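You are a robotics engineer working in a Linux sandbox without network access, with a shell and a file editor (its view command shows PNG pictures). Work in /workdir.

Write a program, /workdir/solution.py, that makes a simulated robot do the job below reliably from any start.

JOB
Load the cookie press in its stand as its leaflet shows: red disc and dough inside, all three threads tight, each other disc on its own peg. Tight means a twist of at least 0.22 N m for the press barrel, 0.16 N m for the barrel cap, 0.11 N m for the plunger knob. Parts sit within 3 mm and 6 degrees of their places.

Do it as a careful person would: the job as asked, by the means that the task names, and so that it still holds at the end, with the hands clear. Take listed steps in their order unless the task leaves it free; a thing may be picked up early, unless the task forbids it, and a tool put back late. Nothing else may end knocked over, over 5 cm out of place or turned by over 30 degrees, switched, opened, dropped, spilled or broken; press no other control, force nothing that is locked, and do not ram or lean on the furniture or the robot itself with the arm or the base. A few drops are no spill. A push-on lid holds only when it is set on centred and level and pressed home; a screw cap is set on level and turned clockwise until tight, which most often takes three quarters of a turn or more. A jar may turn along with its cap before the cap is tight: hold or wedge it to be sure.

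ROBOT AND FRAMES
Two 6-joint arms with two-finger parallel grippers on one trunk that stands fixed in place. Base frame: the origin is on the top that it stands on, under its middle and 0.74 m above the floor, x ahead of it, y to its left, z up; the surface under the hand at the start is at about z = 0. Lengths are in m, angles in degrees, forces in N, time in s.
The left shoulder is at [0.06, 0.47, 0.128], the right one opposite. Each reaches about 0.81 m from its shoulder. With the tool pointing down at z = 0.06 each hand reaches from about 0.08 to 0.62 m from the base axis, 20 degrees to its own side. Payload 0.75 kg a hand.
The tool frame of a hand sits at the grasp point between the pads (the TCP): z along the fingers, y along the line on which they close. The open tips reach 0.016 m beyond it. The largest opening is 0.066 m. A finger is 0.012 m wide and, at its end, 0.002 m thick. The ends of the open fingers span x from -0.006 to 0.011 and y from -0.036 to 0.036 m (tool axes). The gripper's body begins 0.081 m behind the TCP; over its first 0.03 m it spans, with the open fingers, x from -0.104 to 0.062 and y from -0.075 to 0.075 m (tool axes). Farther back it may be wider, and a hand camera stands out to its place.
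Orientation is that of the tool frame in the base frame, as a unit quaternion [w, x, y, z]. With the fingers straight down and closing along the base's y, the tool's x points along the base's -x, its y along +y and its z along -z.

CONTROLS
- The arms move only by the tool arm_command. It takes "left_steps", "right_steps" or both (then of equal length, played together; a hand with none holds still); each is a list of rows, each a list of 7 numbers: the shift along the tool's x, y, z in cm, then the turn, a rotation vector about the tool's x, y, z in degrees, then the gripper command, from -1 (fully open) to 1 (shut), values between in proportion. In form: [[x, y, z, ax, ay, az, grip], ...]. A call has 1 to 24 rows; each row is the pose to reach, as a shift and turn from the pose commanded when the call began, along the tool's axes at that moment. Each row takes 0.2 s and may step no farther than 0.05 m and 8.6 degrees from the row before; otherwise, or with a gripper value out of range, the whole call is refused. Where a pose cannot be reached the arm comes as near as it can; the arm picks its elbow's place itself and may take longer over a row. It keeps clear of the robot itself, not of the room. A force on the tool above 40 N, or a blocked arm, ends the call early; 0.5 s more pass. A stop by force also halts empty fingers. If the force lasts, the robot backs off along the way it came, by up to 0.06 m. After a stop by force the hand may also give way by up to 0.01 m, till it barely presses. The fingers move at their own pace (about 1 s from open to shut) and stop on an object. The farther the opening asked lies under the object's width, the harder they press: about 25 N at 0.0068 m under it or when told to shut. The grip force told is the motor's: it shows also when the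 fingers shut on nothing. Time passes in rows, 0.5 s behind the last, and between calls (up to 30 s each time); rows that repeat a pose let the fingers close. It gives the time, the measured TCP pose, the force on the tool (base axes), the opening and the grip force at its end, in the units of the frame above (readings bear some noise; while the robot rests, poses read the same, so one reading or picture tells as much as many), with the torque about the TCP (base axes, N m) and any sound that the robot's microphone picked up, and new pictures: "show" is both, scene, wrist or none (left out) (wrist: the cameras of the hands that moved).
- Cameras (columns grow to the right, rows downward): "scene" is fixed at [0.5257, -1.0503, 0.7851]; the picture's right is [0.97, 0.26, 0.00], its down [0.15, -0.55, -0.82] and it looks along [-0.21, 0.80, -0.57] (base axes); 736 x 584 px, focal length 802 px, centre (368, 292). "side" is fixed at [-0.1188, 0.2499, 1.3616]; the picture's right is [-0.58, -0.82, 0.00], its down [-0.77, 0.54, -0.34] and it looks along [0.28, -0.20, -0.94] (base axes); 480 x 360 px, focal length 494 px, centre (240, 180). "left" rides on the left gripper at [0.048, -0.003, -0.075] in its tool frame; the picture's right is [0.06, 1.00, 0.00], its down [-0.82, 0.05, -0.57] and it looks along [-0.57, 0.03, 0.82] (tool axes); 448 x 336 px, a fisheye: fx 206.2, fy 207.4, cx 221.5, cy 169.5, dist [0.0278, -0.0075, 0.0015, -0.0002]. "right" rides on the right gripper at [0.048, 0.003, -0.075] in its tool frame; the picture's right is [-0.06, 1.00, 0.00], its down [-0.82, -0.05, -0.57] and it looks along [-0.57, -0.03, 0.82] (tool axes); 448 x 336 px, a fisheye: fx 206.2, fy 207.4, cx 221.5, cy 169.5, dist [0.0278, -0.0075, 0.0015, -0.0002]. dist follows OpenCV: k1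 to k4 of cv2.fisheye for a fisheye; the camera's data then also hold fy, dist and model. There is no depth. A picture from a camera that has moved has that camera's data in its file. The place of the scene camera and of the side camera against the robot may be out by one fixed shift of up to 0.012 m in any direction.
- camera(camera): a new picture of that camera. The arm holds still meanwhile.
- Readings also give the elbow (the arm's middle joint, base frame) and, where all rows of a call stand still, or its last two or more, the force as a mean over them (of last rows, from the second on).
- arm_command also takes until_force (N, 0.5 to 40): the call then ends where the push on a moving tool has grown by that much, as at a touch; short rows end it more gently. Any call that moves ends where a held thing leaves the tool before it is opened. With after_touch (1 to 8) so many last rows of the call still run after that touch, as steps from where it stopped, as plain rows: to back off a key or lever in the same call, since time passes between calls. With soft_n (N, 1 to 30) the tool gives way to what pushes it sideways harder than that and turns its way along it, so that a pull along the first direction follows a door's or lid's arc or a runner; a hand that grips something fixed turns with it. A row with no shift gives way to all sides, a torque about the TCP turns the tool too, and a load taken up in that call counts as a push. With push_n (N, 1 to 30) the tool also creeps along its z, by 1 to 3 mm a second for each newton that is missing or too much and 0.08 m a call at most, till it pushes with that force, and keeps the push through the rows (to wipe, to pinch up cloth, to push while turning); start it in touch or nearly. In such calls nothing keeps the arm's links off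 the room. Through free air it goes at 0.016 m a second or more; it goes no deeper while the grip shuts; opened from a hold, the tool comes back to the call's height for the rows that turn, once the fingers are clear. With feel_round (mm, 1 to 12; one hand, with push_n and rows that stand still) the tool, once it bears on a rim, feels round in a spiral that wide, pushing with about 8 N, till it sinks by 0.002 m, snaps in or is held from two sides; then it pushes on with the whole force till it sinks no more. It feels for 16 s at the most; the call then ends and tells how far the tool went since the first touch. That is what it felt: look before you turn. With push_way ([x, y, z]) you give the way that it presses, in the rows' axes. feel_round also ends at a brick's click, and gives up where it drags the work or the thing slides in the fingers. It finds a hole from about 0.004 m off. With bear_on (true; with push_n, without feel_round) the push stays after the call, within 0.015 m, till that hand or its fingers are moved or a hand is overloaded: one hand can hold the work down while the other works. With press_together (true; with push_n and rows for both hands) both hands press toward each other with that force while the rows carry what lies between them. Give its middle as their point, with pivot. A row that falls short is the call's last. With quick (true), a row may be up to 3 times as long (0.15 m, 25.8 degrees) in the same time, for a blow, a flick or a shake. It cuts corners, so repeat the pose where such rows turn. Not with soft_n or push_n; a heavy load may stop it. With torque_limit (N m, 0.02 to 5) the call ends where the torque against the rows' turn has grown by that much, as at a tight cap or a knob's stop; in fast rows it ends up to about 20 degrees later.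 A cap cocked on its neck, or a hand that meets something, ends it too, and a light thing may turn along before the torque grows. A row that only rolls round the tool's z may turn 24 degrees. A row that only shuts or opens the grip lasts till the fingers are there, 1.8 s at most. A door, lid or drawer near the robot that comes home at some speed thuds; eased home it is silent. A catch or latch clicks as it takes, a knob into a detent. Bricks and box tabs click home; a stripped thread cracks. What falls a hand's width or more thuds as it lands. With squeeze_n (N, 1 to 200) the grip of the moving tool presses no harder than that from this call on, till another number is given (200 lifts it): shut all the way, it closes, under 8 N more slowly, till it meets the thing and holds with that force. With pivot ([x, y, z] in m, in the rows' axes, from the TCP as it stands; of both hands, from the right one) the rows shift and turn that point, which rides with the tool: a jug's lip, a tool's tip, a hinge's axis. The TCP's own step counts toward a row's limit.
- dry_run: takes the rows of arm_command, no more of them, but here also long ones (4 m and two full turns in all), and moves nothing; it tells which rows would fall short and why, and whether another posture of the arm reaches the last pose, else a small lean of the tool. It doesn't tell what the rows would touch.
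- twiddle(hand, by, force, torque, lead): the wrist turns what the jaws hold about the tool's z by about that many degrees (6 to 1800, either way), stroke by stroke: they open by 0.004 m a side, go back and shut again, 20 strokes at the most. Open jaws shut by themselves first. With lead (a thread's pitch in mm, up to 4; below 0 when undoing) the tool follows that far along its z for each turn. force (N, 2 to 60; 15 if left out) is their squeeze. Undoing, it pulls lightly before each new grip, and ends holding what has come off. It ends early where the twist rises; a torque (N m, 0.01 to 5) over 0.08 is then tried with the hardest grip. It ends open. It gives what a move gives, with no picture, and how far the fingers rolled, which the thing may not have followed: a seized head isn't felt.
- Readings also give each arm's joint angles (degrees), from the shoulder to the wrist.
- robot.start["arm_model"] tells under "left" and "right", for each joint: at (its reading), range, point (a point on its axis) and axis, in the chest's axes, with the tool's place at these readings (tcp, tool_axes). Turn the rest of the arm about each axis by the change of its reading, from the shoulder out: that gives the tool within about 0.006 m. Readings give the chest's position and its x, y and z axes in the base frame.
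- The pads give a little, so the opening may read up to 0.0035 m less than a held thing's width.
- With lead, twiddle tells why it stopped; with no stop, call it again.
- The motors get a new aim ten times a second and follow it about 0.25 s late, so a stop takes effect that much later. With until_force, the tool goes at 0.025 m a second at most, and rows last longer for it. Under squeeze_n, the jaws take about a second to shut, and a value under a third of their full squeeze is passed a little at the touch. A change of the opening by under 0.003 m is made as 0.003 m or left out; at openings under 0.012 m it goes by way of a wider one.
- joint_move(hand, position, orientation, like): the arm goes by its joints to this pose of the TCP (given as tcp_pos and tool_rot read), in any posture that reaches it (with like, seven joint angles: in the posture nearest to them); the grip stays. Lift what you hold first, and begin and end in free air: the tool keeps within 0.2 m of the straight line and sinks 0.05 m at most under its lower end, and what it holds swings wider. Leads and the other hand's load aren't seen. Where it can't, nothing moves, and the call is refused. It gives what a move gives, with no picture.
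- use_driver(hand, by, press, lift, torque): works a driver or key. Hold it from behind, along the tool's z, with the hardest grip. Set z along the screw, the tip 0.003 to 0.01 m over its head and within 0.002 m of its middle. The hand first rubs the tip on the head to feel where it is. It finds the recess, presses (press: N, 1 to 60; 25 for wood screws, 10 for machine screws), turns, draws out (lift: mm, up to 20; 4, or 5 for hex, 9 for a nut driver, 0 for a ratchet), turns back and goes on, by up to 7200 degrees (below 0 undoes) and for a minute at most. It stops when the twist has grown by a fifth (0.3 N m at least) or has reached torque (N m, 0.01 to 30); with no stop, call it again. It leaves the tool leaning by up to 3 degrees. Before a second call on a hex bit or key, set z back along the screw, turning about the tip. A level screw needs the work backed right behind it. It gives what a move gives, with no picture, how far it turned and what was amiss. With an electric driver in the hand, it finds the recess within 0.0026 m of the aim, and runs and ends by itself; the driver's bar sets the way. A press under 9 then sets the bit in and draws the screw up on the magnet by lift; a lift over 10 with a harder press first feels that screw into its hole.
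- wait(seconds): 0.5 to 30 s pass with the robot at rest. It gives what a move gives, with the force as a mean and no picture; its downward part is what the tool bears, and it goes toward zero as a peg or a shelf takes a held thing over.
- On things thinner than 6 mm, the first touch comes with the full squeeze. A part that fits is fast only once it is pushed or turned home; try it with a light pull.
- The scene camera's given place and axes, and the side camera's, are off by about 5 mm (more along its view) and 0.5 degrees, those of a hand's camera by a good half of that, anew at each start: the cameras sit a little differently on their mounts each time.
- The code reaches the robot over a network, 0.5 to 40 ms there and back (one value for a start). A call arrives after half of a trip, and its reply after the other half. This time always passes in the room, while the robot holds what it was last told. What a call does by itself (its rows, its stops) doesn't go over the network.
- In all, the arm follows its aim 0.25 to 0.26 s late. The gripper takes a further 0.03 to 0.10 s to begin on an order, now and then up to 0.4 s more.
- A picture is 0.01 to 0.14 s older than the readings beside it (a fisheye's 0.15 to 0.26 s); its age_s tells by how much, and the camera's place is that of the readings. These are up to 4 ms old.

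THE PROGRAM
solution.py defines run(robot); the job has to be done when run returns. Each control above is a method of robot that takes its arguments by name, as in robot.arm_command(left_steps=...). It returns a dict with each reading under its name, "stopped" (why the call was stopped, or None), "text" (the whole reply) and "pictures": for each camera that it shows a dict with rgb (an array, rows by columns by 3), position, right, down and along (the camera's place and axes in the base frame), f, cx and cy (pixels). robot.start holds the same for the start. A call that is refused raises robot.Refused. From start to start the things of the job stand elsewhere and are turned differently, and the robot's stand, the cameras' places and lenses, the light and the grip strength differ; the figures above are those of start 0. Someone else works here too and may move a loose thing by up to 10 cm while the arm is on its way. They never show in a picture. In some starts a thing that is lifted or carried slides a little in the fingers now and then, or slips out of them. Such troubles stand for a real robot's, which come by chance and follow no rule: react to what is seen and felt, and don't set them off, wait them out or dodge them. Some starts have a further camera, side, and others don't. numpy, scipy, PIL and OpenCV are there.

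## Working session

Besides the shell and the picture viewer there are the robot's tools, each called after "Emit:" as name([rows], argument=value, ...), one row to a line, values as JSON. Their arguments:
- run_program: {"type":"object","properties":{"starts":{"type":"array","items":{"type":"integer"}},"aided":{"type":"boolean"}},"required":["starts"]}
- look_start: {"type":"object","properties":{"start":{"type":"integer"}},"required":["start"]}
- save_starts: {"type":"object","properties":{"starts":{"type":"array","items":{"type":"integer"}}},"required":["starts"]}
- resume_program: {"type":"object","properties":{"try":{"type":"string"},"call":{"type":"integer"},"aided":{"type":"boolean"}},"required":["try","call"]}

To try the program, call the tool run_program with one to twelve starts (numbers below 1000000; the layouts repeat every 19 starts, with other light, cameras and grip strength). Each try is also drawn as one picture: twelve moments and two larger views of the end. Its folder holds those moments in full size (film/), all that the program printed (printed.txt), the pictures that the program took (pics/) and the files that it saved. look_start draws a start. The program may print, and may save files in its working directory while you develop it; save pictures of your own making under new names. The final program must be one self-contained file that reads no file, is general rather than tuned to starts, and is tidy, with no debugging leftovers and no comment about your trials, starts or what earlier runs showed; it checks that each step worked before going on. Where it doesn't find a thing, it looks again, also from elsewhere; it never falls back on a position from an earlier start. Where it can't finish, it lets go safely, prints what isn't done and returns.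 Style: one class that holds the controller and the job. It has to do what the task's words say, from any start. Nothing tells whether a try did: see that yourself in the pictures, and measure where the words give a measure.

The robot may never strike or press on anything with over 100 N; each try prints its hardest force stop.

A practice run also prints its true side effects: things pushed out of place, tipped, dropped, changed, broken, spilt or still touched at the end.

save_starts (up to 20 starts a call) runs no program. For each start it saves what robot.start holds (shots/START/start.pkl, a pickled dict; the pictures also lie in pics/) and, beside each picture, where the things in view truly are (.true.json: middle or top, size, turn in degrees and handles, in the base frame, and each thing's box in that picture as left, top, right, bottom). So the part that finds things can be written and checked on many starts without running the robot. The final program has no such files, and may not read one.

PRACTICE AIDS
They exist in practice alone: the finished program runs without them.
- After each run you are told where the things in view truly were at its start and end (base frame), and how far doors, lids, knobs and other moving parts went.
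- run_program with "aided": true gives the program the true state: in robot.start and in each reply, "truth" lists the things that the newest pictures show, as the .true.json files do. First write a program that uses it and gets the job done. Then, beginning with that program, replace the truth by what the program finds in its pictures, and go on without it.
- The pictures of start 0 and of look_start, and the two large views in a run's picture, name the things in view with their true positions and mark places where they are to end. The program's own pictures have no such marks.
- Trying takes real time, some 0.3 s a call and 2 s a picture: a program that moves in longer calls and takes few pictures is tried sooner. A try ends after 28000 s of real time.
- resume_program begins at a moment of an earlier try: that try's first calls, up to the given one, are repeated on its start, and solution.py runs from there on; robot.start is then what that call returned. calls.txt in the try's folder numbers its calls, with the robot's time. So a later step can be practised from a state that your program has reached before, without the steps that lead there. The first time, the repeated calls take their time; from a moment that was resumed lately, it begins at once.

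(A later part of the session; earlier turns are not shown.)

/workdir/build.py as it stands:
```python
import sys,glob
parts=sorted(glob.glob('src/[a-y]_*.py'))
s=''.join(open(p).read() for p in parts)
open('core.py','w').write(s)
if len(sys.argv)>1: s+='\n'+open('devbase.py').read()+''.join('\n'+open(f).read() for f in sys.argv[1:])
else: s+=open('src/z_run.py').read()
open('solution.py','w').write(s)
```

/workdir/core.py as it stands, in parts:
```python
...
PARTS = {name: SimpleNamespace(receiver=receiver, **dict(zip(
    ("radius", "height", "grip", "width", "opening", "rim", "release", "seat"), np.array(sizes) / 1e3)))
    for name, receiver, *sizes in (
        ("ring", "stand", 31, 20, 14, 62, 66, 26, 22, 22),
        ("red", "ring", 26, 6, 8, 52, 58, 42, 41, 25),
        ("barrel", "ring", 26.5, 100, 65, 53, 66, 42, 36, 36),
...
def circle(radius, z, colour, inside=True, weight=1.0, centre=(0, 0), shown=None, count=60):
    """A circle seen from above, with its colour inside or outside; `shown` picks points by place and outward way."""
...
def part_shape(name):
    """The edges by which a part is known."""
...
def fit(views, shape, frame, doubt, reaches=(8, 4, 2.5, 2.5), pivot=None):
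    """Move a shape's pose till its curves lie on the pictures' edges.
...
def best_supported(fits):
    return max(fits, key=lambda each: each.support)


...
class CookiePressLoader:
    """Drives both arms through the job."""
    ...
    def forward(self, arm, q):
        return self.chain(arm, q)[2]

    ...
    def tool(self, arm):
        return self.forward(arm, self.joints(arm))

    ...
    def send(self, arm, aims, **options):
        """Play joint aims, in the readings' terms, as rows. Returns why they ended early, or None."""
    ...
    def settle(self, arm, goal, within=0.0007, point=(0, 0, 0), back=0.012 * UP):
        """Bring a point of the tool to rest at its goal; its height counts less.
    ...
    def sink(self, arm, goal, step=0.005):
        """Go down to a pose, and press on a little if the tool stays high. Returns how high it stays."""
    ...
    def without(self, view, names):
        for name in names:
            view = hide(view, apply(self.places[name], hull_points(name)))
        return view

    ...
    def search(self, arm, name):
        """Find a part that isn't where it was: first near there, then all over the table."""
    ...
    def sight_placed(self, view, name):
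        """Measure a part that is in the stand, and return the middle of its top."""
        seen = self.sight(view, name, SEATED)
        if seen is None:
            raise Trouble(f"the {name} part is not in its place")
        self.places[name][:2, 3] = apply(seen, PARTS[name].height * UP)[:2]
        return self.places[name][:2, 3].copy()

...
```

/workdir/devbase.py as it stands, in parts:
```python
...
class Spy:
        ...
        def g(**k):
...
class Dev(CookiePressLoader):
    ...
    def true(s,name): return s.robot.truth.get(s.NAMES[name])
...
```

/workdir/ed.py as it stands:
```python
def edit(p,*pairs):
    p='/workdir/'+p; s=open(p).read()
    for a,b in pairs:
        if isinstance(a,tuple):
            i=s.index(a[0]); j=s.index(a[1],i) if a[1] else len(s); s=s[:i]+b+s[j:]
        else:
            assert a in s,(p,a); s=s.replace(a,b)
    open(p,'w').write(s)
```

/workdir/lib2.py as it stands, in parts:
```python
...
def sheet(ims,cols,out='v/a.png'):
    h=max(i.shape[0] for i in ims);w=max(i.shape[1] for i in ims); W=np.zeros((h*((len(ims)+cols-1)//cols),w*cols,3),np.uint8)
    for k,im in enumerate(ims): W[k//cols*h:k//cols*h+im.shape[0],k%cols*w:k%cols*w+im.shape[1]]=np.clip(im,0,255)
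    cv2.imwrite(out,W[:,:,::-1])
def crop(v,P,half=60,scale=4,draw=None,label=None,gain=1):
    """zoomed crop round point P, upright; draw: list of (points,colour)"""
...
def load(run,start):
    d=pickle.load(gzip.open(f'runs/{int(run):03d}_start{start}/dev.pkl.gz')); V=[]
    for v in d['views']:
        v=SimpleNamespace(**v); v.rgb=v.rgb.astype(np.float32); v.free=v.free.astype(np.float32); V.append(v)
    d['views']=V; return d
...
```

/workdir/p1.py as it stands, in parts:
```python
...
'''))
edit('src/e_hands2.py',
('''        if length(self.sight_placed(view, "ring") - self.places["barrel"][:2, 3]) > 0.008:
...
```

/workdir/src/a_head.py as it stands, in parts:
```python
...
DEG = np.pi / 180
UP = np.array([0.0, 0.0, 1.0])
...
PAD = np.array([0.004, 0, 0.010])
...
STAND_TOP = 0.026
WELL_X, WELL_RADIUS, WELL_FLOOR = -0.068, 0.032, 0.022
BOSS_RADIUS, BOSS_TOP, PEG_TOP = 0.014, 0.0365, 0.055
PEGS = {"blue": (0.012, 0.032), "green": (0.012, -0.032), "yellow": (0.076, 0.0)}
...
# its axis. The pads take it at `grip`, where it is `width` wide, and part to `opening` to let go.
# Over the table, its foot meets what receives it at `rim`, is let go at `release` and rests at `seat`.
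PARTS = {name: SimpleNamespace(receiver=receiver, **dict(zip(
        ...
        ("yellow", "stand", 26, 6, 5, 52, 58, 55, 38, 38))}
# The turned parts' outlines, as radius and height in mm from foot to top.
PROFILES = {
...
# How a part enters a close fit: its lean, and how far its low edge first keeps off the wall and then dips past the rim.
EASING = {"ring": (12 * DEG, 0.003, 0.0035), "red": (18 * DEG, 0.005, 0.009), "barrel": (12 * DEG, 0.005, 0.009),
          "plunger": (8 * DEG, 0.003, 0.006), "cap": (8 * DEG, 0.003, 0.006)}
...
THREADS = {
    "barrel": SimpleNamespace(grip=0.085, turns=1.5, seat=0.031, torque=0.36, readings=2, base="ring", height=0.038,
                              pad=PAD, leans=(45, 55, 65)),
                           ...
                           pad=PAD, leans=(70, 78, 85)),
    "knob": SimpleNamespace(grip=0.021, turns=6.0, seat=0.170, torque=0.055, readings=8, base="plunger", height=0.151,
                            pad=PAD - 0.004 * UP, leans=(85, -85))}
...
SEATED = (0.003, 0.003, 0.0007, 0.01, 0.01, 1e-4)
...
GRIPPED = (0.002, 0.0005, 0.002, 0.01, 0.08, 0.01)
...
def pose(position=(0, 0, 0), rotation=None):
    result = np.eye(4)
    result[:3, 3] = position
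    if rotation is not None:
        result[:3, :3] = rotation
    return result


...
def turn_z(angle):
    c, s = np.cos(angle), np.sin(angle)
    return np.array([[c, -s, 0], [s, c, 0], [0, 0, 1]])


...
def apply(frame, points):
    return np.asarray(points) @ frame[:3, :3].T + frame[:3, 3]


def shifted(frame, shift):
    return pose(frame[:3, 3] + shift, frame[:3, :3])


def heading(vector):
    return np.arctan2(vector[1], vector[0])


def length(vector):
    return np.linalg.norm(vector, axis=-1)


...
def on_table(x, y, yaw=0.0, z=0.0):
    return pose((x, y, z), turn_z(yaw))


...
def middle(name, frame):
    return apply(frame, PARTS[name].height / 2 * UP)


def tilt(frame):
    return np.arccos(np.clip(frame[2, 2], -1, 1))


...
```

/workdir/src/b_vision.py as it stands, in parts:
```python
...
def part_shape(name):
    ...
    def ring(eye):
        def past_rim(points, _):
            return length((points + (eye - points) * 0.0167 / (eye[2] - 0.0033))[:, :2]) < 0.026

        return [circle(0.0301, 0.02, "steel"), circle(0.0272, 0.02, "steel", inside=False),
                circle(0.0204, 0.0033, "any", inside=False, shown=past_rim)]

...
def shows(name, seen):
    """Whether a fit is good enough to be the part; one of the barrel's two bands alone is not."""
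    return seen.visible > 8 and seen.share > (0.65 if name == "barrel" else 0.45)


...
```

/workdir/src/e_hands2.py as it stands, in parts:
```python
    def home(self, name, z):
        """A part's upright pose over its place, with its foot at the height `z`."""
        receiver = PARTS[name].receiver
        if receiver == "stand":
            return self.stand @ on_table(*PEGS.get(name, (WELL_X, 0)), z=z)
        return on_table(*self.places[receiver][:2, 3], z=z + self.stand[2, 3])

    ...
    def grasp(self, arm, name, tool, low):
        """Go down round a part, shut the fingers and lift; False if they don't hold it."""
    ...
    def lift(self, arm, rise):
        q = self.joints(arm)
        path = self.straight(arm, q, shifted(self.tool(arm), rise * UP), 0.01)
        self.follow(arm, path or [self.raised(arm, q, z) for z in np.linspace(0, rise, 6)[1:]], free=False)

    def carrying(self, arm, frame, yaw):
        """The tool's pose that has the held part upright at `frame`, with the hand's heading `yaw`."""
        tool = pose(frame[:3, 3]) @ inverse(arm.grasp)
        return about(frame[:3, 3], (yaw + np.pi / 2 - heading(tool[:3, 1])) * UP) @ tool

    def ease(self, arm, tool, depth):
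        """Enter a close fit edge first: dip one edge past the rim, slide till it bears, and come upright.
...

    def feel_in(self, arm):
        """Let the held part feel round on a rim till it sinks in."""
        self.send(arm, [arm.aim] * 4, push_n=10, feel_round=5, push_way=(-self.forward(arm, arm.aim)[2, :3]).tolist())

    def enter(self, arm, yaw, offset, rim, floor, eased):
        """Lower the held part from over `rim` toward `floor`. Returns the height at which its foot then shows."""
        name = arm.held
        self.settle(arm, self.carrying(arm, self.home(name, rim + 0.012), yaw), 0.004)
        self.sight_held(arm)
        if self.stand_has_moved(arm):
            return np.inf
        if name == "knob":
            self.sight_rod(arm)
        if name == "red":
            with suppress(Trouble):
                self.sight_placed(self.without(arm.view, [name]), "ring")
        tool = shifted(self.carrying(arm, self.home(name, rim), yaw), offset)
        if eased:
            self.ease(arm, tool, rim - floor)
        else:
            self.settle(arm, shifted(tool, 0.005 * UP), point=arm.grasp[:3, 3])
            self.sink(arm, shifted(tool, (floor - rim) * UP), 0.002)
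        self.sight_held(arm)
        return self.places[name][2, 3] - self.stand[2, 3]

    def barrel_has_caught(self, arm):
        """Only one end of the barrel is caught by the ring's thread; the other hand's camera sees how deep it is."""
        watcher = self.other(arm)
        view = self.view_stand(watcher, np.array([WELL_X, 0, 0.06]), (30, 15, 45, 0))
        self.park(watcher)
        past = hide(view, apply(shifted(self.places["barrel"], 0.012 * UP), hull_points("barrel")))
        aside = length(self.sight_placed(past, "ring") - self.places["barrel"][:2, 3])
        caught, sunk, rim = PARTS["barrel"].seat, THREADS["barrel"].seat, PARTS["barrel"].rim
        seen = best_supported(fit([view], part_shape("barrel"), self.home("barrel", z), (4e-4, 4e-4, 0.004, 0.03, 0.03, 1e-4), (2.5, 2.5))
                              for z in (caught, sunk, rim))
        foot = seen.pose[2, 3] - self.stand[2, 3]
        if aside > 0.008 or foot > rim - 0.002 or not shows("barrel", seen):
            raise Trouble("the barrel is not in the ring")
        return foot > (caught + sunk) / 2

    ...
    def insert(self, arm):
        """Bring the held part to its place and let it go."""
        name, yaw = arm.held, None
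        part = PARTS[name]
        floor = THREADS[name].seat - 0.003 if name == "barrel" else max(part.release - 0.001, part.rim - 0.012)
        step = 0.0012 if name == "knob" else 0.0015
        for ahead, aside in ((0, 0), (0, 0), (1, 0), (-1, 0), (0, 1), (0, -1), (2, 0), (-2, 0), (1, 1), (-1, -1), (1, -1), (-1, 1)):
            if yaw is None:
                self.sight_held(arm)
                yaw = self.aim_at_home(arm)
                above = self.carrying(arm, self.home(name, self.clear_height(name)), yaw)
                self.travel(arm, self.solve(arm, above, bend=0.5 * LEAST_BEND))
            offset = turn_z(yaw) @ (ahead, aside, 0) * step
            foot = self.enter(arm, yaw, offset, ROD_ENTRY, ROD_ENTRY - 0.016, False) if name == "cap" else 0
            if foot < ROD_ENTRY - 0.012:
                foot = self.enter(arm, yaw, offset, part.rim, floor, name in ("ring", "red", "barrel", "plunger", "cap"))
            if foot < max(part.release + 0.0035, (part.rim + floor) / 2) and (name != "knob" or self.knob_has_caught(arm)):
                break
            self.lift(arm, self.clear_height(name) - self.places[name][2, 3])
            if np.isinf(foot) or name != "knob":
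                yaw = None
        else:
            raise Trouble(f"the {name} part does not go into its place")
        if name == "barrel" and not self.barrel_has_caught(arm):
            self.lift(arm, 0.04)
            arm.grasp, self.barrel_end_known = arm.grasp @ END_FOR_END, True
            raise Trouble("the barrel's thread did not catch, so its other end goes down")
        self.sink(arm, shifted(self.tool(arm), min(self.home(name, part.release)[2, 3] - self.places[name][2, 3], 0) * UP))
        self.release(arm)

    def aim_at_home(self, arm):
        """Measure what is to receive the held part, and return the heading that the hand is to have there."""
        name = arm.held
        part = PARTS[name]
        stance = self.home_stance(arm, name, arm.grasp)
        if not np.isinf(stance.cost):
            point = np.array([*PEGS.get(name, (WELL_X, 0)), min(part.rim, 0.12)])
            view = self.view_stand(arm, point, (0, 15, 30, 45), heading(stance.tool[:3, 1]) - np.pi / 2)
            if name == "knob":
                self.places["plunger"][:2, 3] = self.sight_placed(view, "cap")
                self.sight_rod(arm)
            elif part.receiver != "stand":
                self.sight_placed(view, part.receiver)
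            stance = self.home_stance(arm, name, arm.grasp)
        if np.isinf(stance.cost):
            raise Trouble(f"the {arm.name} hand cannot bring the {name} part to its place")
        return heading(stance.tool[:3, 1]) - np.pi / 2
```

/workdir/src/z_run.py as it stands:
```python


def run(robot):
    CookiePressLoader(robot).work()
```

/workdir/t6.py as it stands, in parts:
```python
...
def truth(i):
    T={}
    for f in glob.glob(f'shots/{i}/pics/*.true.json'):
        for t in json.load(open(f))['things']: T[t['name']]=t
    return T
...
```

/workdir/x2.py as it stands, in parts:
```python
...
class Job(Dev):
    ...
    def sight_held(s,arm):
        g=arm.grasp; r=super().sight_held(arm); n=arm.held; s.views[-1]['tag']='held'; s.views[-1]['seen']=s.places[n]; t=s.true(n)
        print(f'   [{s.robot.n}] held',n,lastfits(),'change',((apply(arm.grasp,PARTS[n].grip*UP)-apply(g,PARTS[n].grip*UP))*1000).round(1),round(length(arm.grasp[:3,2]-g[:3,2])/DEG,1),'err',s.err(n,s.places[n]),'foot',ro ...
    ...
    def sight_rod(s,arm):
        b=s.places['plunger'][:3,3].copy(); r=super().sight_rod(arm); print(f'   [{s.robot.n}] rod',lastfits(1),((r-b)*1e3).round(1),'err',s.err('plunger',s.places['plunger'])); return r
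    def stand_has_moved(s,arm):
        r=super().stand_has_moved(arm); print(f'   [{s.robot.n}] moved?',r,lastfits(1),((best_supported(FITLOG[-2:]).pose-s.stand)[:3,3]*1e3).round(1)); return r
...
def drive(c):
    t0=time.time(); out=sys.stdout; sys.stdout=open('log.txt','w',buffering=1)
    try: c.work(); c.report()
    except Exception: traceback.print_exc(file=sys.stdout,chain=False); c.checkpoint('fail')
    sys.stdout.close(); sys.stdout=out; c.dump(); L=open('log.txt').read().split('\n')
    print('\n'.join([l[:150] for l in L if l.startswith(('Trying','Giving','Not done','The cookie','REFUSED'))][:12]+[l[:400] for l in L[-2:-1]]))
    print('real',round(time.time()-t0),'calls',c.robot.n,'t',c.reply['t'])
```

```bash
cd /workdir; python3 build.py >/dev/null; cat > t63.py <<'E'
from lib2 import *
import re
R={}
def rim(eye): return [circle(0.0301, 0.02, "steel"), circle(0.0272, 0.02, "steel", inside=False)]
def rim2(eye): return [circle(0.0301, 0.02, "steel"), circle(0.0272, 0.02, "red")]
def rim3(eye): return [circle(0.0301, 0.02, "any"), circle(0.0272, 0.02, "any",inside=False)]
ims=[]
for run,start in((67,10),(67,12),(67,13),(67,15),(68,14),(68,17),(68,18),(68,32),(69,18),(69,24),(69,27),(69,35)):
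    d=load(run,start); log=open(f'runs/{run:03d}_start{start}/log.txt').read()
    st={int(n):np.array(e.split(),float) for n,e in re.findall(r'\[(\d+)\] stand True .* err \[(.*)\]',log)}
    ns={int(n) for n in re.findall(r'\[(\d+)\] sight ring',log)}&set(st)
    c=CookiePressLoader.__new__(CookiePressLoader)
    for v in d['views']:
        if v.n not in ns or v.held is None or v.truth['nose ring']['centre'][2]>.034: continue
        c.stand=v.stand; c.places=v.places
        w=c.without(v,[v.held]); T=np.array(v.truth['nose ring']['centre']); o=[]
        for key,sh in(('old',part_shape('ring')),('rim',rim),('rim2',rim2),('rim3',rim3)):
            f=best_supported(fit([w],sh,v.places['ring'],SEATED,r) for r in((5,2.5,2.5),(14,8,4,2.5,2.5)))
            e=(apply(f.pose,.02*UP)-T)[:2]*1e3-st[v.n][:2]; R.setdefault((v.held,key),[]).append(np.r_[e,f.share]); o.append(e.round(1))
            if key=='rim' and v.held=='barrel': ims.append(crop(v,T,45,3,[(apply(f.pose,k.points),(0,255,0)) for k in rim(0)],label=f'{start} {e.round(1)}'))
        S=v.truth['press stand']; W=apply(on_table(*S['centre'][:2],S['yaw']*DEG),(WELL_X,0,0)); R.setdefault((v.held,'well'),[]).append(np.r_[(W-T)[:2]*1e3,1])
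for k,e in R.items():
    e=np.array(e); print(k,len(e),'mean',e[:,:2].mean(0),'xy',np.percentile(length(e[:,:2]),[50,90,100]),'share',np.percentile(e[:,2],[0,10,50]))
sheet(ims[::2][:15],5)
E
python3 t63.py
```

```text
('red', 'old') 12 mean [ 0.8  -0.56] xy [1.81 2.06 2.35] share [0.88 0.89 0.94]
('red', 'rim') 12 mean [ 0.77 -0.57] xy [1.83 2.13 2.34] share [0.89 0.9  0.94]
('red', 'rim2') 12 mean [ 0.68 -0.47] xy [1.65 1.93 2.13] share [0.48 0.51 0.55]
('red', 'rim3') 12 mean [ 0.74 -0.55] xy [1.83 2.1  2.31] share [0.78 0.78 0.87]
('red', 'well') 12 mean [-0.15  0.31] xy [1.   1.2  1.53] share [1. 1. 1.]
('barrel', 'old') 23 mean [-0.14  0.65] xy [1.8  2.44 4.81] share [0.71 0.72 0.74]
('barrel', 'rim') 23 mean [-0.13  0.64] xy [1.78 2.39 4.84] share [0.92 0.93 0.97]
('barrel', 'rim2') 23 mean [-0.21  0.49] xy [1.61 2.27 4.83] share [0.57 0.69 0.93]
('barrel', 'rim3') 23 mean [-0.01  0.6 ] xy [1.8  2.22 5.1 ] share [0.53 0.71 0.78]
('barrel', 'well') 23 mean [ 0.32 -0.03] xy [1.07 1.56 1.76] share [1. 1. 1.]
```

View /workdir/v/a.png

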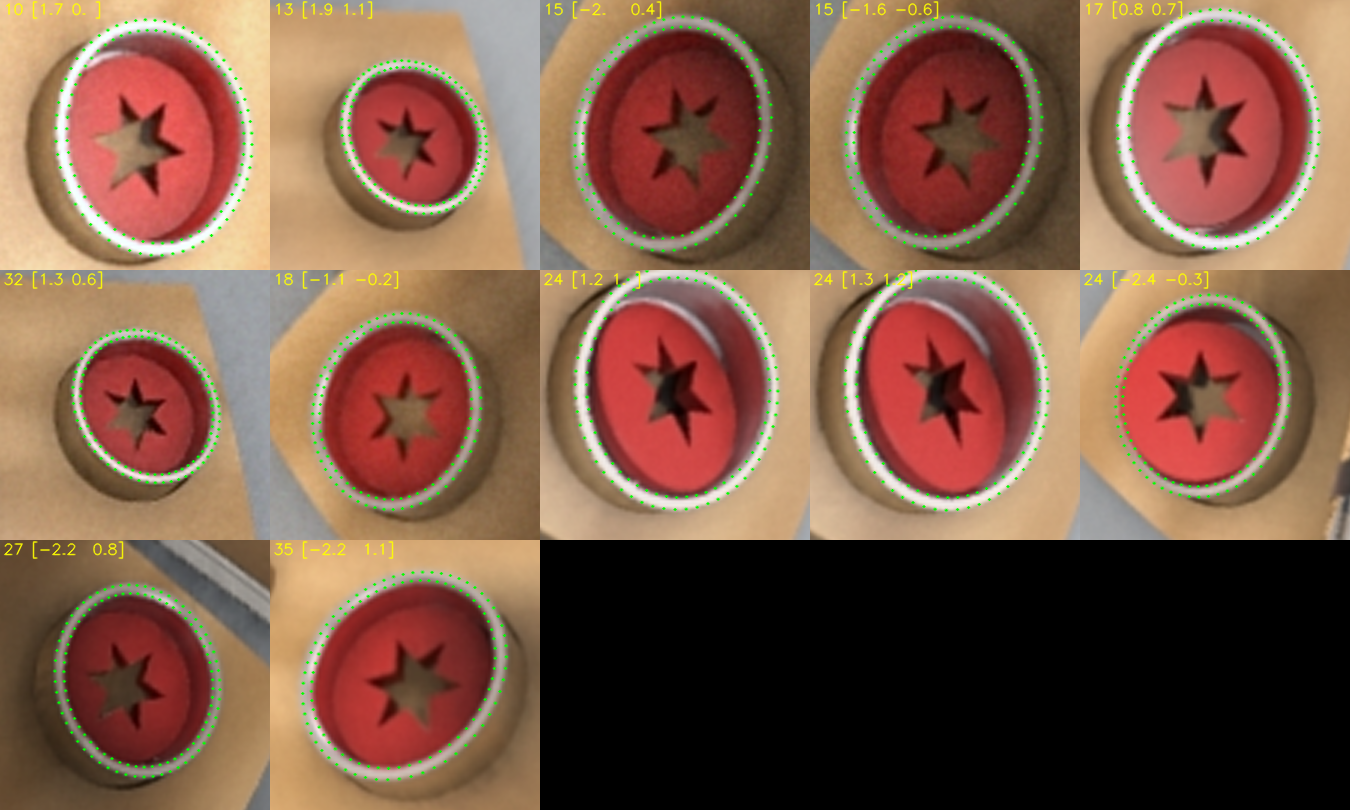

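```bash
cd /workdir; cat > t64.py <<'E'
from lib2 import *
import re
R=[]
for run,start in((67,10),(67,12),(67,13),(67,15),(68,14),(68,17),(68,18),(68,32),(69,18),(69,24),(69,27),(69,35)):
    d=load(run,start); log=open(f'runs/{run:03d}_start{start}/log.txt').read()
    st={int(n):np.array(e.split(),float) for n,e in re.findall(r'\[(\d+)\] stand True .* err \[(.*)\]',log)}
    ns={int(n) for n in re.findall(r'\[(\d+)\] sight ring',log)}&set(st)
    c=CookiePressLoader.__new__(CookiePressLoader)
    for v in d['views']:
        if v.n not in ns or v.truth['nose ring']['centre'][2]>.034: continue
        c.stand=v.stand; c.places=v.places
        w=c.without(v,[v.held] if v.held else []); T=np.array(v.truth['nose ring']['centre']); o=[]
        way=T+.01*UP-v.pose[:3,3]; Rz=turn_z(-heading(way))[:2,:2]
        for key,doubt in(('old',SEATED),('freez',(.003,.003,.004,.003,.003,1e-4))):
            f=best_supported(fit([w],part_shape('ring'),v.places['ring'],doubt,r) for r in((5,2.5,2.5),(14,8,4,2.5,2.5)))
            top=apply(f.pose,.02*UP); e=(top-T)[:2]*1e3-st[v.n][:2]; o+=[(Rz@e).round(1),round(top[2]*1e3,1)]
        print(start,v.n,v.held,'off-vertical',round(np.arctan2(length(way[:2]),-way[2])/DEG),'dist',round(length(way),2),*o,'stand err',(Rz@st[v.n][:2]).round(1),st[v.n][2], v.truth['nose ring']['foot_top_z'])
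E
python3 t64.py
```

```text
10 232 red off-vertical 32 dist 0.16 [-2.  -0.3] 42.4 [-2.1 -0.3] 42.6 stand err [5.3 1. ] -0.4 [0.022, 0.042]
10 277 barrel off-vertical 35 dist 0.17 [-1.5  0.8] 42.2 [-1.5  0.8] 42.2 stand err [ 2.7 -2.9] -0.2 [0.022, 0.042]
12 192 red off-vertical 34 dist 0.17 [-1.9 -0.2] 43.2 [-2.  -0.2] 43.4 stand err [-0.8  0.3] 0.2 [0.022, 0.042]
12 272 barrel off-vertical 48 dist 0.24 [-2.   0.2] 42.3 [-0.6  0.2] 41.0 stand err [ 0.6 -0.3] -0.1 [0.022, 0.042]
13 237 red off-vertical 34 dist 0.17 [-1.7 -0. ] 43.4 [-1.9 -0. ] 43.6 stand err [ 2.1 -1.4] 0.0 [0.022, 0.042]
13 283 barrel off-vertical 39 dist 0.24 [-2.2  0.6] 42.5 [-2.1  0.6] 42.4 stand err [-1.3 -3. ] -0.3 [0.022, 0.042]
15 173 red off-vertical 34 dist 0.17 [-1.9 -0. ] 43.1 [-2.1 -0. ] 43.5 stand err [0.4 2.3] 0.0 [0.022, 0.042]
15 218 barrel off-vertical 38 dist 0.17 [-2.   0.2] 42.0 [-1.7  0.2] 41.6 stand err [-1.5 -0.9] 0.2 [0.022, 0.042]
15 242 barrel off-vertical 38 dist 0.17 [-2.   0.5] 41.9 [-1.7  0.5] 41.6 stand err [-1.2 -0.9] 0.2 [0.022, 0.042]
15 264 barrel off-vertical 36 dist 0.17 [-1.3 -0.1] 42.0 [-1.1 -0.1] 41.8 stand err [-1.5 -1.1] 0.2 [0.022, 0.042]
15 314 barrel off-vertical 37 dist 0.17 [-1.6 -0.5] 41.8 [-1.3 -0.5] 41.6 stand err [-1.5 -0.3] 0.3 [0.022, 0.042]
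14 184 red off-vertical 35 dist 0.17 [-1.2  0.4] 43.6 [-1.4  0.5] 44.0 stand err [-6.8 -1.5] 0.5 [0.022, 0.042]
14 233 barrel off-vertical 37 dist 0.17 [-1.8 -0.1] 42.5 [-2.  -0.1] 42.9 stand err [-4.5  2.5] -0.2 [0.022, 0.042]
17 208 red off-vertical 41 dist 0.17 [-1.6  0.2] 42.5 [-1.8  0.2] 42.7 stand err [-5.7 -1.1] -0.3 [0.022, 0.042]
17 255 barrel off-vertical 34 dist 0.17 [-1.1 -0.1] 42.7 [-1.3 -0.1] 43.1 stand err [-1.8  1.7] 0.3 [0.022, 0.042]
18 179 red off-vertical 40 dist 0.17 [-1.   0.2] 42.1 [-1.   0.2] 42.1 stand err [-1.   1.6] 0.1 [0.022, 0.042]
18 222 barrel off-vertical 35 dist 0.2 [4.8 0.6] 42.0 [5.  0.6] 41.8 stand err [-5.9  1.2] 4.9 [0.022, 0.042]
32 186 red off-vertical 35 dist 0.17 [-2.2  0.7] 43.9 [-2.5  0.7] 44.3 stand err [ 2.3 -1.9] 0.6 [0.022, 0.042]
32 232 barrel off-vertical 39 dist 0.24 [-1.4  0.6] 43.1 [-1.8  0.6] 43.7 stand err [-1.7 -3.3] -0.3 [0.022, 0.042]
18 176 red off-vertical 41 dist 0.17 [-1.5  0.6] 41.8 [-1.5  0.6] 41.8 stand err [-1.2  1.9] 0.0 [0.022, 0.042]
18 234 barrel off-vertical 34 dist 0.2 [-1.   0.4] 41.7 [-0.5  0.4] 41.0 stand err [-0.9  2.2] -0.0 [0.022, 0.042]
18 293 barrel off-vertical 35 dist 0.2 [-1.2  0.1] 42.0 [-0.9  0.1] 41.6 stand err [-0.9  2.5] -0.0 [0.022, 0.042]
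24 181 red off-vertical 37 dist 0.17 [-2.1 -0.1] 43.4 [-2.3 -0.1] 43.8 stand err [-3.7 -0.1] 0.1 [0.022, 0.042]
24 238 barrel off-vertical 36 dist 0.17 [-1.9 -0.5] 43.1 [-2.  -0.5] 43.3 stand err [-0.9  4.8] -0.0 [0.022, 0.042]
24 260 barrel off-vertical 35 dist 0.17 [-1.7 -0.1] 42.9 [-1.8 -0.1] 43.0 stand err [-1.3  4.5] -0.0 [0.022, 0.042]
24 283 barrel off-vertical 35 dist 0.17 [-1.7 -0. ] 43.0 [-1.8 -0. ] 43.3 stand err [-1.2  4.5] -0.0 [0.022, 0.042]
24 305 barrel off-vertical 36 dist 0.17 [-1.8 -0.1] 42.9 [-1.9 -0.1] 43.1 stand err [-1.1  4.5] -0.0 [0.022, 0.042]
24 328 barrel off-vertical 36 dist 0.17 [-1.8 -0.1] 42.9 [-2.  -0.1] 43.2 stand err [-1.1  4.6] -0.0 [0.022, 0.042]
24 349 barrel off-vertical 34 dist 0.2 [-2.4 -0. ] 43.4 [-3.1  0. ] 44.4 stand err [ 2.9 -1.4] -0.3 [0.022, 0.042]
27 186 red off-vertical 37 dist 0.17 [-1.9  0.4] 42.3 [-2.   0.4] 42.4 stand err [-2.5 -2. ] -0.2 [0.022, 0.042]
27 237 barrel off-vertical 36 dist 0.2 [-2.3 -0.8] 41.9 [-1.9 -0.8] 41.3 stand err [-2.1 -1.4] -0.3 [0.022, 0.042]
27 260 barrel off-vertical 36 dist 0.21 [-2.3 -0.6] 41.6 [-2.1 -0.6] 41.4 stand err [-2. -1.] -0.2 [0.022, 0.042]
27 281 barrel off-vertical 36 dist 0.2 [-1.6 -0.1] 41.6 [-1.3 -0.1] 41.3 stand err [-1.7 -1.2] -0.3 [0.022, 0.042]
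35 184 red off-vertical 33 dist 0.17 [-1.6 -0.6] 43.1 [-1.7 -0.6] 43.3 stand err [2.3 2.3] -0.3 [0.022, 0.042]
35 233 barrel off-vertical 41 dist 0.17 [-2.4  0.6] 41.9 [-2.   0.6] 41.5 stand err [-2.1 -0.7] -0.0 [0.022, 0.042]
```

```bash
cd /workdir; cat > t65.py <<'E'
from lib2 import *
import re
R={}
for run,start in((67,10),(67,12),(67,13),(67,15),(68,14),(68,17),(68,18),(68,32),(69,18),(69,24),(69,27),(69,35)):
    d=load(run,start); L=open(f'runs/{run:03d}_start{start}/log.txt').read().split('\n'); V={v.n:v for v in d['views']}
    last=None; seen=set()
    for k,l in enumerate(L):
        m=re.search(r'\[(\d+)\] stand True .* err \[(.*)\]',l)
        if m and V[int(m[1])].held:
            v=V[int(m[1])]; st=np.array(m[2].split(),float); m2=re.search(r'sight (\w+) .* err \[(.*)\]',L[k+1])
            last=(v,st,np.array(m2[2].split(),float) if m2 else st)
        m=re.search(r'\[(\d+)\] held (\w+) .* err \[(.*)\] foot',l)
        if m and last and m[2]==last[0].held:
            v,st,r=last; last=None; e=np.array(m[3].split(),float); n=m[2]
            if n in seen or abs(st[2])>2: continue
            seen.add(n); W=apply(v.stand,(*PEGS.get(n,(WELL_X,0)),0)); Rz=turn_z(-heading(W-v.pose[:3,3])); w=V[int(m[1])]; Rh=turn_z(np.pi/2-heading(w.tool[:3,1]))
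            R.setdefault(n,[]).append(np.r_[(Rz@(r-e))[:2],(Rz@(st-e))[:2],(Rh@(r-e))[:2],(Rh@(st-e))[:2],e[2]-st[2]])
print('receiver-held (sight frame) | stand-held (sight) | receiver-held (hand) | stand-held (hand) | z')
for n,e in R.items():
    e=np.array(e); print(n.ljust(8),len(e),'mean',e.mean(0).round(1),'sd',e.std(0).round(1))
E
python3 t65.py
```

```text
receiver-held (sight frame) | stand-held (sight) | receiver-held (hand) | stand-held (hand) | z
ring     12 mean [ 0.1 -0.3  0.1 -0.3  0.8  0.3  0.8  0.3 -2.1] sd [0.8 1.  0.8 1.  0.8 0.7 0.8 0.7 1. ]
red      12 mean [-1.7  0.4 -0.1  0.3 -0.7 -0.9 -0.4  0.  -0.9] sd [0.7 0.7 0.5 0.6 0.8 1.5 0.6 0.5 0.6]
barrel   11 mean [-1.8  0.1 -0.1 -0.  -0.5  0.5  0.2  0.  -0.8] sd [0.4 0.9 0.6 0.9 0.8 1.7 0.9 0.5 0.7]
dough    9 mean [-0.7 -0.9  0.1 -0.4  0.7 -0.7  0.8 -0.  -0.6] sd [0.5 0.7 0.9 1.2 0.6 0.8 0.7 1.1 0.6]
plunger  9 mean [-0.9  0.3 -0.1  0.2 -0.5 -0.8  0.  -0.2 -0.5] sd [0.7 0.7 1.1 0.9 0.6 0.7 0.8 1.1 1. ]
cap      9 mean [-1.1 -0.  -0.4  0.4 -0.2 -1.1 -0.4 -0.3 -1.5] sd [0.8 0.5 1.2 0.7 0.6 0.7 0.7 1.2 0.5]
knob     8 mean [ 1.1  0.1  0.4  0.2  1.6  0.2  1.5 -0.2  0.2] sd [1.5 2.2 1.3 2.4 2.2 0.8 2.3 0.4 1.9]
blue     8 mean [-0.1 -0.  -0.1 -0.   0.  -0.1  0.  -0.1 -0.6] sd [0.5 0.8 0.5 0.8 0.9 0.4 0.9 0.4 0.6]
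green    8 mean [ 0.2  0.5  0.2  0.5 -0.6  0.7 -0.6  0.7 -1.2] sd [0.6 1.2 0.6 1.2 0.8 0.7 0.8 0.7 0.6]
yellow   8 mean [ 0.1  0.4  0.1  0.4 -0.4  0.2 -0.4  0.2 -0.9] sd [0.5 1.  0.5 1.  1.  0.5 1.  0.5 0.2]
```

```bash
cd /workdir; cat > t66.py <<'E'
from lib2 import *
import re
R={}
def mk(ro,ri,z,rh=.0204,zh=.0033):
    def ring(eye):
        def past_rim(points, _):
            return length((points + (eye - points) * 0.0167 / (eye[2] - 0.0033))[:, :2]) < 0.026
        return [circle(ro, z, "steel"), circle(ri, z, "steel", inside=False), circle(rh, zh, "any", inside=False, shown=past_rim)]
    return ring
M=dict(old=mk(.0301,.0272,.02),a=mk(.0305,.0276,.0187,.0206,.002),b=mk(.0305,.0275,.019,.0207,.0025),c=mk(.0306,.0275,.0185,.0207,.002))
for run,start in((67,10),(67,12),(67,13),(67,15),(68,14),(68,17),(68,18),(68,32),(69,18),(69,24),(69,27),(69,35)):
    d=load(run,start); log=open(f'runs/{run:03d}_start{start}/log.txt').read()
    st={int(n):np.array(e.split(),float) for n,e in re.findall(r'\[(\d+)\] stand True .* err \[(.*)\]',log)}
    ns={int(n) for n in re.findall(r'\[(\d+)\] sight ring',log)}
    c=CookiePressLoader.__new__(CookiePressLoader)
    for v in d['views']:
        T=np.array(v.truth['nose ring']['centre']); c.stand=v.stand; c.places=v.places
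        if v.n in ns and v.n in st and T[2]<.034 and abs(st[v.n][2])<2:
            w=c.without(v,[v.held] if v.held else []); way=T+.01*UP-v.pose[:3,3]; Rz=turn_z(-heading(way))[:2,:2]
            for key,sh in M.items():
                o=[]
                for doubt in(SEATED,(.003,.003,.004,.003,.003,1e-4)):
                    f=best_supported(fit([w],sh,shifted(v.places['ring'],-.001*UP),doubt,r) for r in((5,2.5,2.5),(14,8,4,2.5,2.5)))
                    top=apply(f.pose,.02*UP); e=(top-T)[:2]*1e3-st[v.n][:2]; o+=[*(Rz@e),top[2]*1e3+1-42,f.share]
                R.setdefault(('seated',key),[]).append(o)
        elif v.held=='ring' and getattr(v,'tag','')=='held':
            for key,sh in M.items():
                pads=v.tool@pose(PAD); f=fit([v],sh,v.seen,GRIPPED,(6,3,2.5),pads); f=fit([v],sh,f.pose,GRIPPED,(3,2.5),pads)
                Rh=turn_z(np.pi/2-heading(v.tool[:3,1]))
                R.setdefault(('held',key),[]).append([*(Rh@(middle('ring',f.pose)-v.seen[:3,3]-.01*v.seen[:3,2]))[:2]*1e3,(middle('ring',f.pose)-T)[2]*1e3+1,f.share])
        elif v.n in ns and T[2]<.012 and getattr(v,'seen',None) is not None:
            for key,sh in M.items():
                f=fit([v],sh,shifted(on_table(*v.seen[:2,3]),-.001*UP),(.005,.005,.004,1e-4,1e-4,.1),(5,2.5,2.5))
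                R.setdefault(('table',key),[]).append([f.pose[2,3]*1e3+1,f.share])
for n,e in sorted(R.items()):
    e=np.array(e); print(n,len(e),'mean',e.mean(0).round(2),'sd',e.std(0).round(2))
E
python3 t66.py; grep -h "caught?" runs/06[7-9]*/log.txt | cut -c1-170; grep -n "STAND_TOP\|BOSS_TOP" src/*.py
```

```text
('held', 'a') 45 mean [ 0.57 -0.    0.53  0.76] sd [0.3  0.08 1.41 0.09]
('held', 'b') 45 mean [ 0.68 -0.02  0.04  0.74] sd [0.42 0.1  1.38 0.09]
('held', 'c') 45 mean [ 0.74 -0.02  0.5   0.73] sd [0.49 0.11 1.32 0.08]
('held', 'old') 45 mean [-0.05 -0.01  0.09  0.76] sd [0.34 0.08 1.42 0.09]
('seated', 'a') 34 mean [-0.28  0.07  0.82  0.81 -0.3   0.07  0.93  0.81] sd [0.43 0.39 0.71 0.1  0.64 0.39 1.06 0.09]
('seated', 'b') 34 mean [-0.43  0.07  0.71  0.81 -0.41  0.07  0.74  0.82] sd [0.42 0.39 0.67 0.09 0.61 0.39 1.01 0.09]
('seated', 'c') 34 mean [-0.16  0.07  0.83  0.82 -0.2   0.07  0.94  0.82] sd [0.44 0.39 0.68 0.09 0.62 0.39 1.01 0.09]
('seated', 'old') 34 mean [-1.55  0.06  1.21  0.8  -1.72  0.06  1.57  0.81] sd [0.39 0.39 0.71 0.09 0.52 0.4  0.98 0.09]
('table', 'a') 24 mean [1.94 0.84] sd [0.97 0.07]
('table', 'b') 24 mean [1.44 0.85] sd [0.92 0.07]
('table', 'c') 24 mean [1.7  0.86] sd [0.88 0.07]
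('table', 'old') 24 mean [2.04 0.84] sd [1.05 0.07]
   [295] caught? True 0.99/75 0.20/76 [np.float64(37.0), np.float64(33.6)] barrel [-0.2  0.2] z35 t0 y106
   [292] caught? True 1.00/74 0.12/72 [np.float64(36.9), np.float64(34.3)] barrel [-0.1  1.1] z35 t0 y107
   [304] caught? True 1.00/74 0.52/72 [np.float64(36.8), np.float64(38.1)] barrel [-0.2 -1.2] z35 t0 y104
   [282] caught? False 0.14/72 1.00/72 [np.float64(38.4), np.float64(30.3)] barrel [ 2. -1.] z31 t180 y106
   [333] caught? True 1.00/72 0.09/72 [np.float64(37.2), np.float64(34.8)] barrel [2. 0.] z35 t0 y98
   [256] caught? True 0.99/75 0.57/72 [np.float64(37.0), np.float64(36.8)] barrel [ 1.8 -0. ] z35 t1 y108
   [275] caught? True 1.00/73 0.13/72 [np.float64(36.8), np.float64(33.2)] barrel [1. 0.] z35 t0 y120
   [238] caught? True 0.68/76 0.22/72 [np.float64(36.7), np.float64(33.1)] barrel [ 3.9 -0.4] z42 t180 y119
   [254] caught? True 1.00/72 0.11/72 [np.float64(37.1), np.float64(34.4)] barrel [ 0.1 -0.4] z35 t0 y112
   [253] caught? False 0.57/76 1.00/72 0.30/76 [28.5, 31.3, 42.8] barrel [1.9 0.7] z31 t180 y-9
   [314] caught? True 1.00/72 0.22/71 0.24/76 [37.1, 33.2, 43.3] barrel [ 0.9 -0.5] z35 t0 y-121
   [256] caught? True 0.97/76 0.64/72 0.22/76 [37.2, 36.5, 42.7] barrel [ 0.  -1.3] z35 t0 y104
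src/a_head.py:43:STAND_TOP = 0.026
src/a_head.py:45:BOSS_RADIUS, BOSS_TOP, PEG_TOP = 0.014, 0.0365, 0.055
src/b_vision.py:127:    corners = np.c_[STAND_HALF * [(-1, -1), (1, -1), (1, 1), (-1, 1)], np.full(4, STAND_TOP)]
src/b_vision.py:135:    curves.append(circle(WELL_RADIUS, STAND_TOP, "light", inside=False, centre=(WELL_X, 0), count=48))
src/b_vision.py:136:    return curves + [circle(BOSS_RADIUS, BOSS_TOP, "light", weight=0.5, centre=peg, count=20) for peg in PEGS.values()]
src/b_vision.py:271:    grid = table_grid(cell, STAND_TOP)
src/c_motion.py:293:            rooms.append(from_box(self.stand, STAND_HALF, STAND_TOP) + excused)
src/d_see.py:113:            target = apply(self.stand, STAND_TOP * UP)
```

```bash
cd /workdir; python3 - <<'E'
import re,glob,numpy as np
np.set_printoptions(suppress=True,precision=2)
R={}
for f in glob.glob('runs/06[7-9]*/log.txt'):
    for m in re.finditer(r'seated\? (\w+) True [\d./]+\[(.*?)\]',open(f).read()):
        R.setdefault(m[1],[]).append(np.array(m[2].split(),float))
    for m in re.finditer(r'sight (\w+) .* err \[(.*?)\]',open(f).read()):
        R.setdefault('sight '+m[1],[]).append(np.array(m[2].split(),float))
for k,e in sorted(R.items()): e=np.array(e); print(k,len(e),e.mean(0),e.std(0))
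E
```

```text
barrel 12 [ 0.3   1.89 -2.15] [0.44 0.59 0.86]
blue 8 [ 0.28  0.66 -1.62] [1.2  0.73 0.78]
cap 11 [ 0.29 -0.3  -2.04] [0.92 0.8  0.33]
green 8 [ 1.04  1.21 -2.04] [0.58 1.01 0.38]
knob 10 [-0.29 -0.46 -0.84] [1.41 0.68 0.49]
plunger 9 [-0.02 -0.01 -1.18] [1.03 1.45 0.85]
ring 24 [-0.76 -0.12 -0.73] [0.51 1.29 1.27]
sight barrel 186 [-0.58  0.53  0.06] [2.95 2.18 1.4 ]
sight blue 17 [-0.83 -0.05 -0.74] [2.25 1.72 0.43]
sight cap 211 [-0.13  0.17 -1.3 ] [3.12 2.13 0.6 ]
sight dough 24 [-0.49  0.71 -1.31] [2.76 1.93 0.73]
sight green 18 [-0.46 -0.17 -0.88] [2.18 2.07 1.03]
sight knob 19 [-0.89 -0.57 -1.22] [3.1  3.01 1.42]
sight plunger 28 [ 1.53 -0.41 -1.84] [2.59 3.2  0.7 ]
sight red 25 [-0.6  -0.09 -0.97] [1.99 1.86 0.62]
sight ring 87 [-0.65 -0.02  0.48] [3.32 2.48 0.94]
sight yellow 17 [-0.36 -0.5  -1.44] [2.18 2.1  1.44]
yellow 8 [-0.22  0.38 -1.73] [0.95 0.84 0.63]
```

```bash
cd /workdir; python3 - <<'E'
import re,glob,numpy as np
from core import PARTS
R={}
for f in sorted(glob.glob('runs/06[7-9]*/log.txt')):
    for m in re.finditer(r'held (\w+) .* err \[(.*?)\] foot ([\d.]+)',open(f).read()):
        n=m[1]; z=float(m[3]); e=float(m[2].split()[2])
        if z<PARTS[n].rim*1e3+4.5 and (n in('dough','plunger','cap','knob') and z>PARTS[n].release*1e3-6 or n not in('dough','plunger','cap','knob')): R.setdefault(n,[]).append(f'{z:.1f}({z-e:.0f})')
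for k,e in R.items(): p=PARTS[k]; fl=.028 if k=='barrel' else max(p.release-.001,p.rim-.012); print(k,'thr',round(max(p.release+.0035,(p.rim+fl)/2)*1e3,1),' '.join(e))
E
```

```text
ring thr 25.5 25.1(27) 21.2(24) 23.2(24) 24.9(25) 23.2(22) 22.5(25) 23.0(23) 26.6(28) 23.6(23) 22.1(23) 22.3(23) 22.2(23) 22.9(23) 23.7(26) 22.5(22)
red thr 44.5 41.0(42) 41.9(42) 41.6(42) 40.9(42) 41.3(42) 40.2(41) 41.3(43) 42.3(42) 40.7(42) 42.5(43) 40.1(40) 41.5(42)
barrel thr 39.5 35.9(36) 34.1(36) 34.1(35) 41.5(42) 41.7(42) 30.8(31) 35.3(36) 34.5(36) 33.9(36) 41.4(42) 34.2(35) 30.5(31) 34.9(36) 43.4(44) 44.2(45) 44.3(45) 43.8(45) 41.4(43) 40.1(42) 40.1(42) 40.4(42) 35.8(36)
dough thr 125.0 120.1(121) 117.0(118) 120.3(121) 119.8(121) 120.9(121) 117.0(118) 119.9(120) 118.3(120) 114.1(114)
plunger thr 125.0 117.3(121) 116.8(117) 118.5(119) 116.8(118) 117.6(117) 116.3(116) 118.2(118) 116.2(117) 117.3(117)
cap thr 127.5 127.3(130) 122.8(124) 122.5(124) 121.5(124) 122.1(124) 128.8(132) 124.7(126) 124.2(126) 122.1(124) 123.0(124)
knob thr 180.5 175.9(176) 179.0(180) 176.4(178) 176.7(176) 177.0(178) 175.7(176) 175.9(176) 176.1(176) 176.8(178) 175.5(176) 176.2(176) 176.2(176) 180.1(180) 179.8(180) 180.5(180) 179.0(180) 180.6(180) 178.1(178) 180.0(180) 178.0(178) 177.2(178) 177.0(176) 176.2(176) 176.1(178) 175.8(176) 183.9(176) 180.5(174) 178.1(174) 176.2(172) 177.3(174) 176.8(176) 177.8(178) 176.5(176)
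blue thr 49.0 43.7(45) 42.2(42) 43.1(44) 43.7(43) 43.0(43) 43.3(43) 41.5(42) 43.2(44)
green thr 49.0 42.6(44) 57.9(59) 43.7(44) 42.7(44) 41.3(41) 44.4(44) 43.8(44) 44.3(44) 42.5(43)
yellow thr 49.0 43.3(44) 43.4(44) 43.7(44) 43.8(45) 43.0(44) 42.6(42) 42.3(43) 58.9(62) 41.4(42)
```

```bash
cd /workdir; python3 - <<'E'
from ed import edit
edit('src/a_head.py',
("STAND_TOP = 0.026","STAND_TOP = 0.0273"),
("WELL_X, WELL_RADIUS, WELL_FLOOR = -0.068, 0.032, 0.022","WELL_X, WELL_RADIUS = -0.068, 0.032"),
("0.014, 0.0365, 0.055","0.014, 0.0378, 0.055"),
(("# Over the table, its foot meets","# The turned parts' outlines"),
'''# Over the table, its foot meets what receives it at `rim`, has entered below `inside`, is let go
# at `release` and rests at `seat`.
PARTS = {name: SimpleNamespace(receiver=receiver, **dict(zip(
    ("radius", "height", "grip", "width", "opening", "rim", "inside", "release", "seat"), np.array(sizes) / 1e3)))
    for name, receiver, *sizes in (
        ("ring", "stand", 31, 20, 14, 62, 66, 28, 26.5, 22, 22),
        ("red", "ring", 26, 6, 8, 52, 58, 42, 37.5, 42, 25),
        ("barrel", "ring", 26.5, 100, 65, 53, 66, 42, 39, 36, 36),
        ("dough", "barrel", 21.5, 60, 52, 41, 56, 131, 125, 91, 31),
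        ("plunger", "barrel", 23, 90, 68, 12, 40, 131, 125, 91, 91),
        ("cap", "barrel", 31, 17, 9, 62, 66, 131, 128, 124, 124),
        ("knob", "plunger", 20, 31, 21, 40, 56, 181, 181.5, 177, 177),
        ("blue", "stand", 26, 6, 5, 52, 58, 55, 49, 38, 38),
        ("green", "stand", 26, 6, 5, 52, 58, 55, 49, 38, 38),
        ("yellow", "stand", 26, 6, 5, 52, 58, 55, 49, 38, 38))}
'''),
('"ring": (12 * DEG, 0.003, 0.0035)','"ring": (12 * DEG, 0.003, 0.0045)'),
("height=0.038,","height=0.039,"),("height=0.151,","height=0.152,"))
edit('src/b_vision.py',
("""[circle(0.0301, 0.02, "steel"), circle(0.0272, 0.02, "steel", inside=False),
                circle(0.0204, 0.0033, "any", inside=False, shown=past_rim)]""",
"""[circle(0.0305, 0.019, "steel"), circle(0.0275, 0.019, "steel", inside=False),
                circle(0.0207, 0.0025, "any", inside=False, shown=past_rim)]"""),
("0.0167 / (eye[2] - 0.0033)","0.0175 / (eye[2] - 0.0025)"))
edit('src/e_hands2.py',
(("    def feel_in(self, arm):","    def barrel_has_caught(self, arm):"),
'''    def enter(self, arm, yaw, offset, rim, floor, eased):
        """Lower the held part from over `rim` toward `floor`. Returns the height at which its foot then shows."""
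        name = arm.held
        self.settle(arm, self.carrying(arm, self.home(name, rim + 0.012), yaw), 0.004)
        self.sight_held(arm)
        if self.stand_has_moved(arm):
            return np.inf
        if name == "knob":
            self.sight_rod(arm)
        if name == "red":
            with suppress(Trouble):
                self.sight_placed(self.without(arm.view, [name]), "ring")
        tool = shifted(self.carrying(arm, self.home(name, rim), yaw), offset)
        if eased:
            self.ease(arm, tool, rim - floor)
        else:
            self.settle(arm, shifted(tool, 0.005 * UP), point=arm.grasp[:3, 3])
            self.sink(arm, shifted(tool, (floor - rim) * UP), 0.002)
        foot = self.sight_foot(arm)
        if name == "barrel" and foot > PARTS[name].inside:
            self.lift(arm, 0.003)
            self.send(arm, [arm.aim] * 4, push_n=10, feel_round=5, push_way=(-self.forward(arm, arm.aim)[2, :3]).tolist())
            foot = self.sight_foot(arm)
        return foot

    def sight_foot(self, arm):
        """The height at which the held part's foot shows; of the leaning red disc, its low edge."""
        self.sight_held(arm)
        frame = self.places[arm.held]
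        return frame[2, 3] - self.stand[2, 3] - (PARTS["red"].radius * np.sin(tilt(frame)) if arm.held == "red" else 0)

'''),
("""name in ("ring", "red", "barrel", "plunger", "cap"))
            if foot < max(part.release + 0.0035, (part.rim + floor) / 2) and""","""name in EASING)
            if foot < part.inside and"""),
("""            elif part.receiver != "stand":
                self.sight_placed(view, part.receiver)""","""            elif name == "barrel":
                # A ring that has left the well hangs on the barrel's thread, and goes back with it.
                self.places["ring"] = self.home("ring", PARTS["ring"].seat)
                with suppress(Trouble):
                    self.sight_placed(view, "ring")
            elif part.receiver != "stand":
                self.sight_placed(view, part.receiver)"""))
E
grep -n "WELL_FLOOR" src/*.py
cat > e14.py <<'E'
class Job(Job):
    def sight_foot(s,arm):
        r=super().sight_foot(arm); s.robot.camera(camera='scene'); t,g=s.true(arm.held),s.true('ring')
        if arm.held in('red','barrel','ring'): print('   FOOT',arm.held,round(r*1e3,1),'true',t['foot_top_z'],'tilt',t['tilt'],'rel',((np.array(t['centre'])-g['centre'])*1e3).round(),'ring',g['foot_top_z'][0],g['tilt'])
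        return r
    def steps_left(s): return [x for x in super().steps_left() if x in(('put','ring'),('put','red'),('put','barrel'))]
def run(robot):
    drive(Job(robot))
E
python3 build.py x2.py e14.py; python3 -c "import solution"
```

```text
(no output)
```

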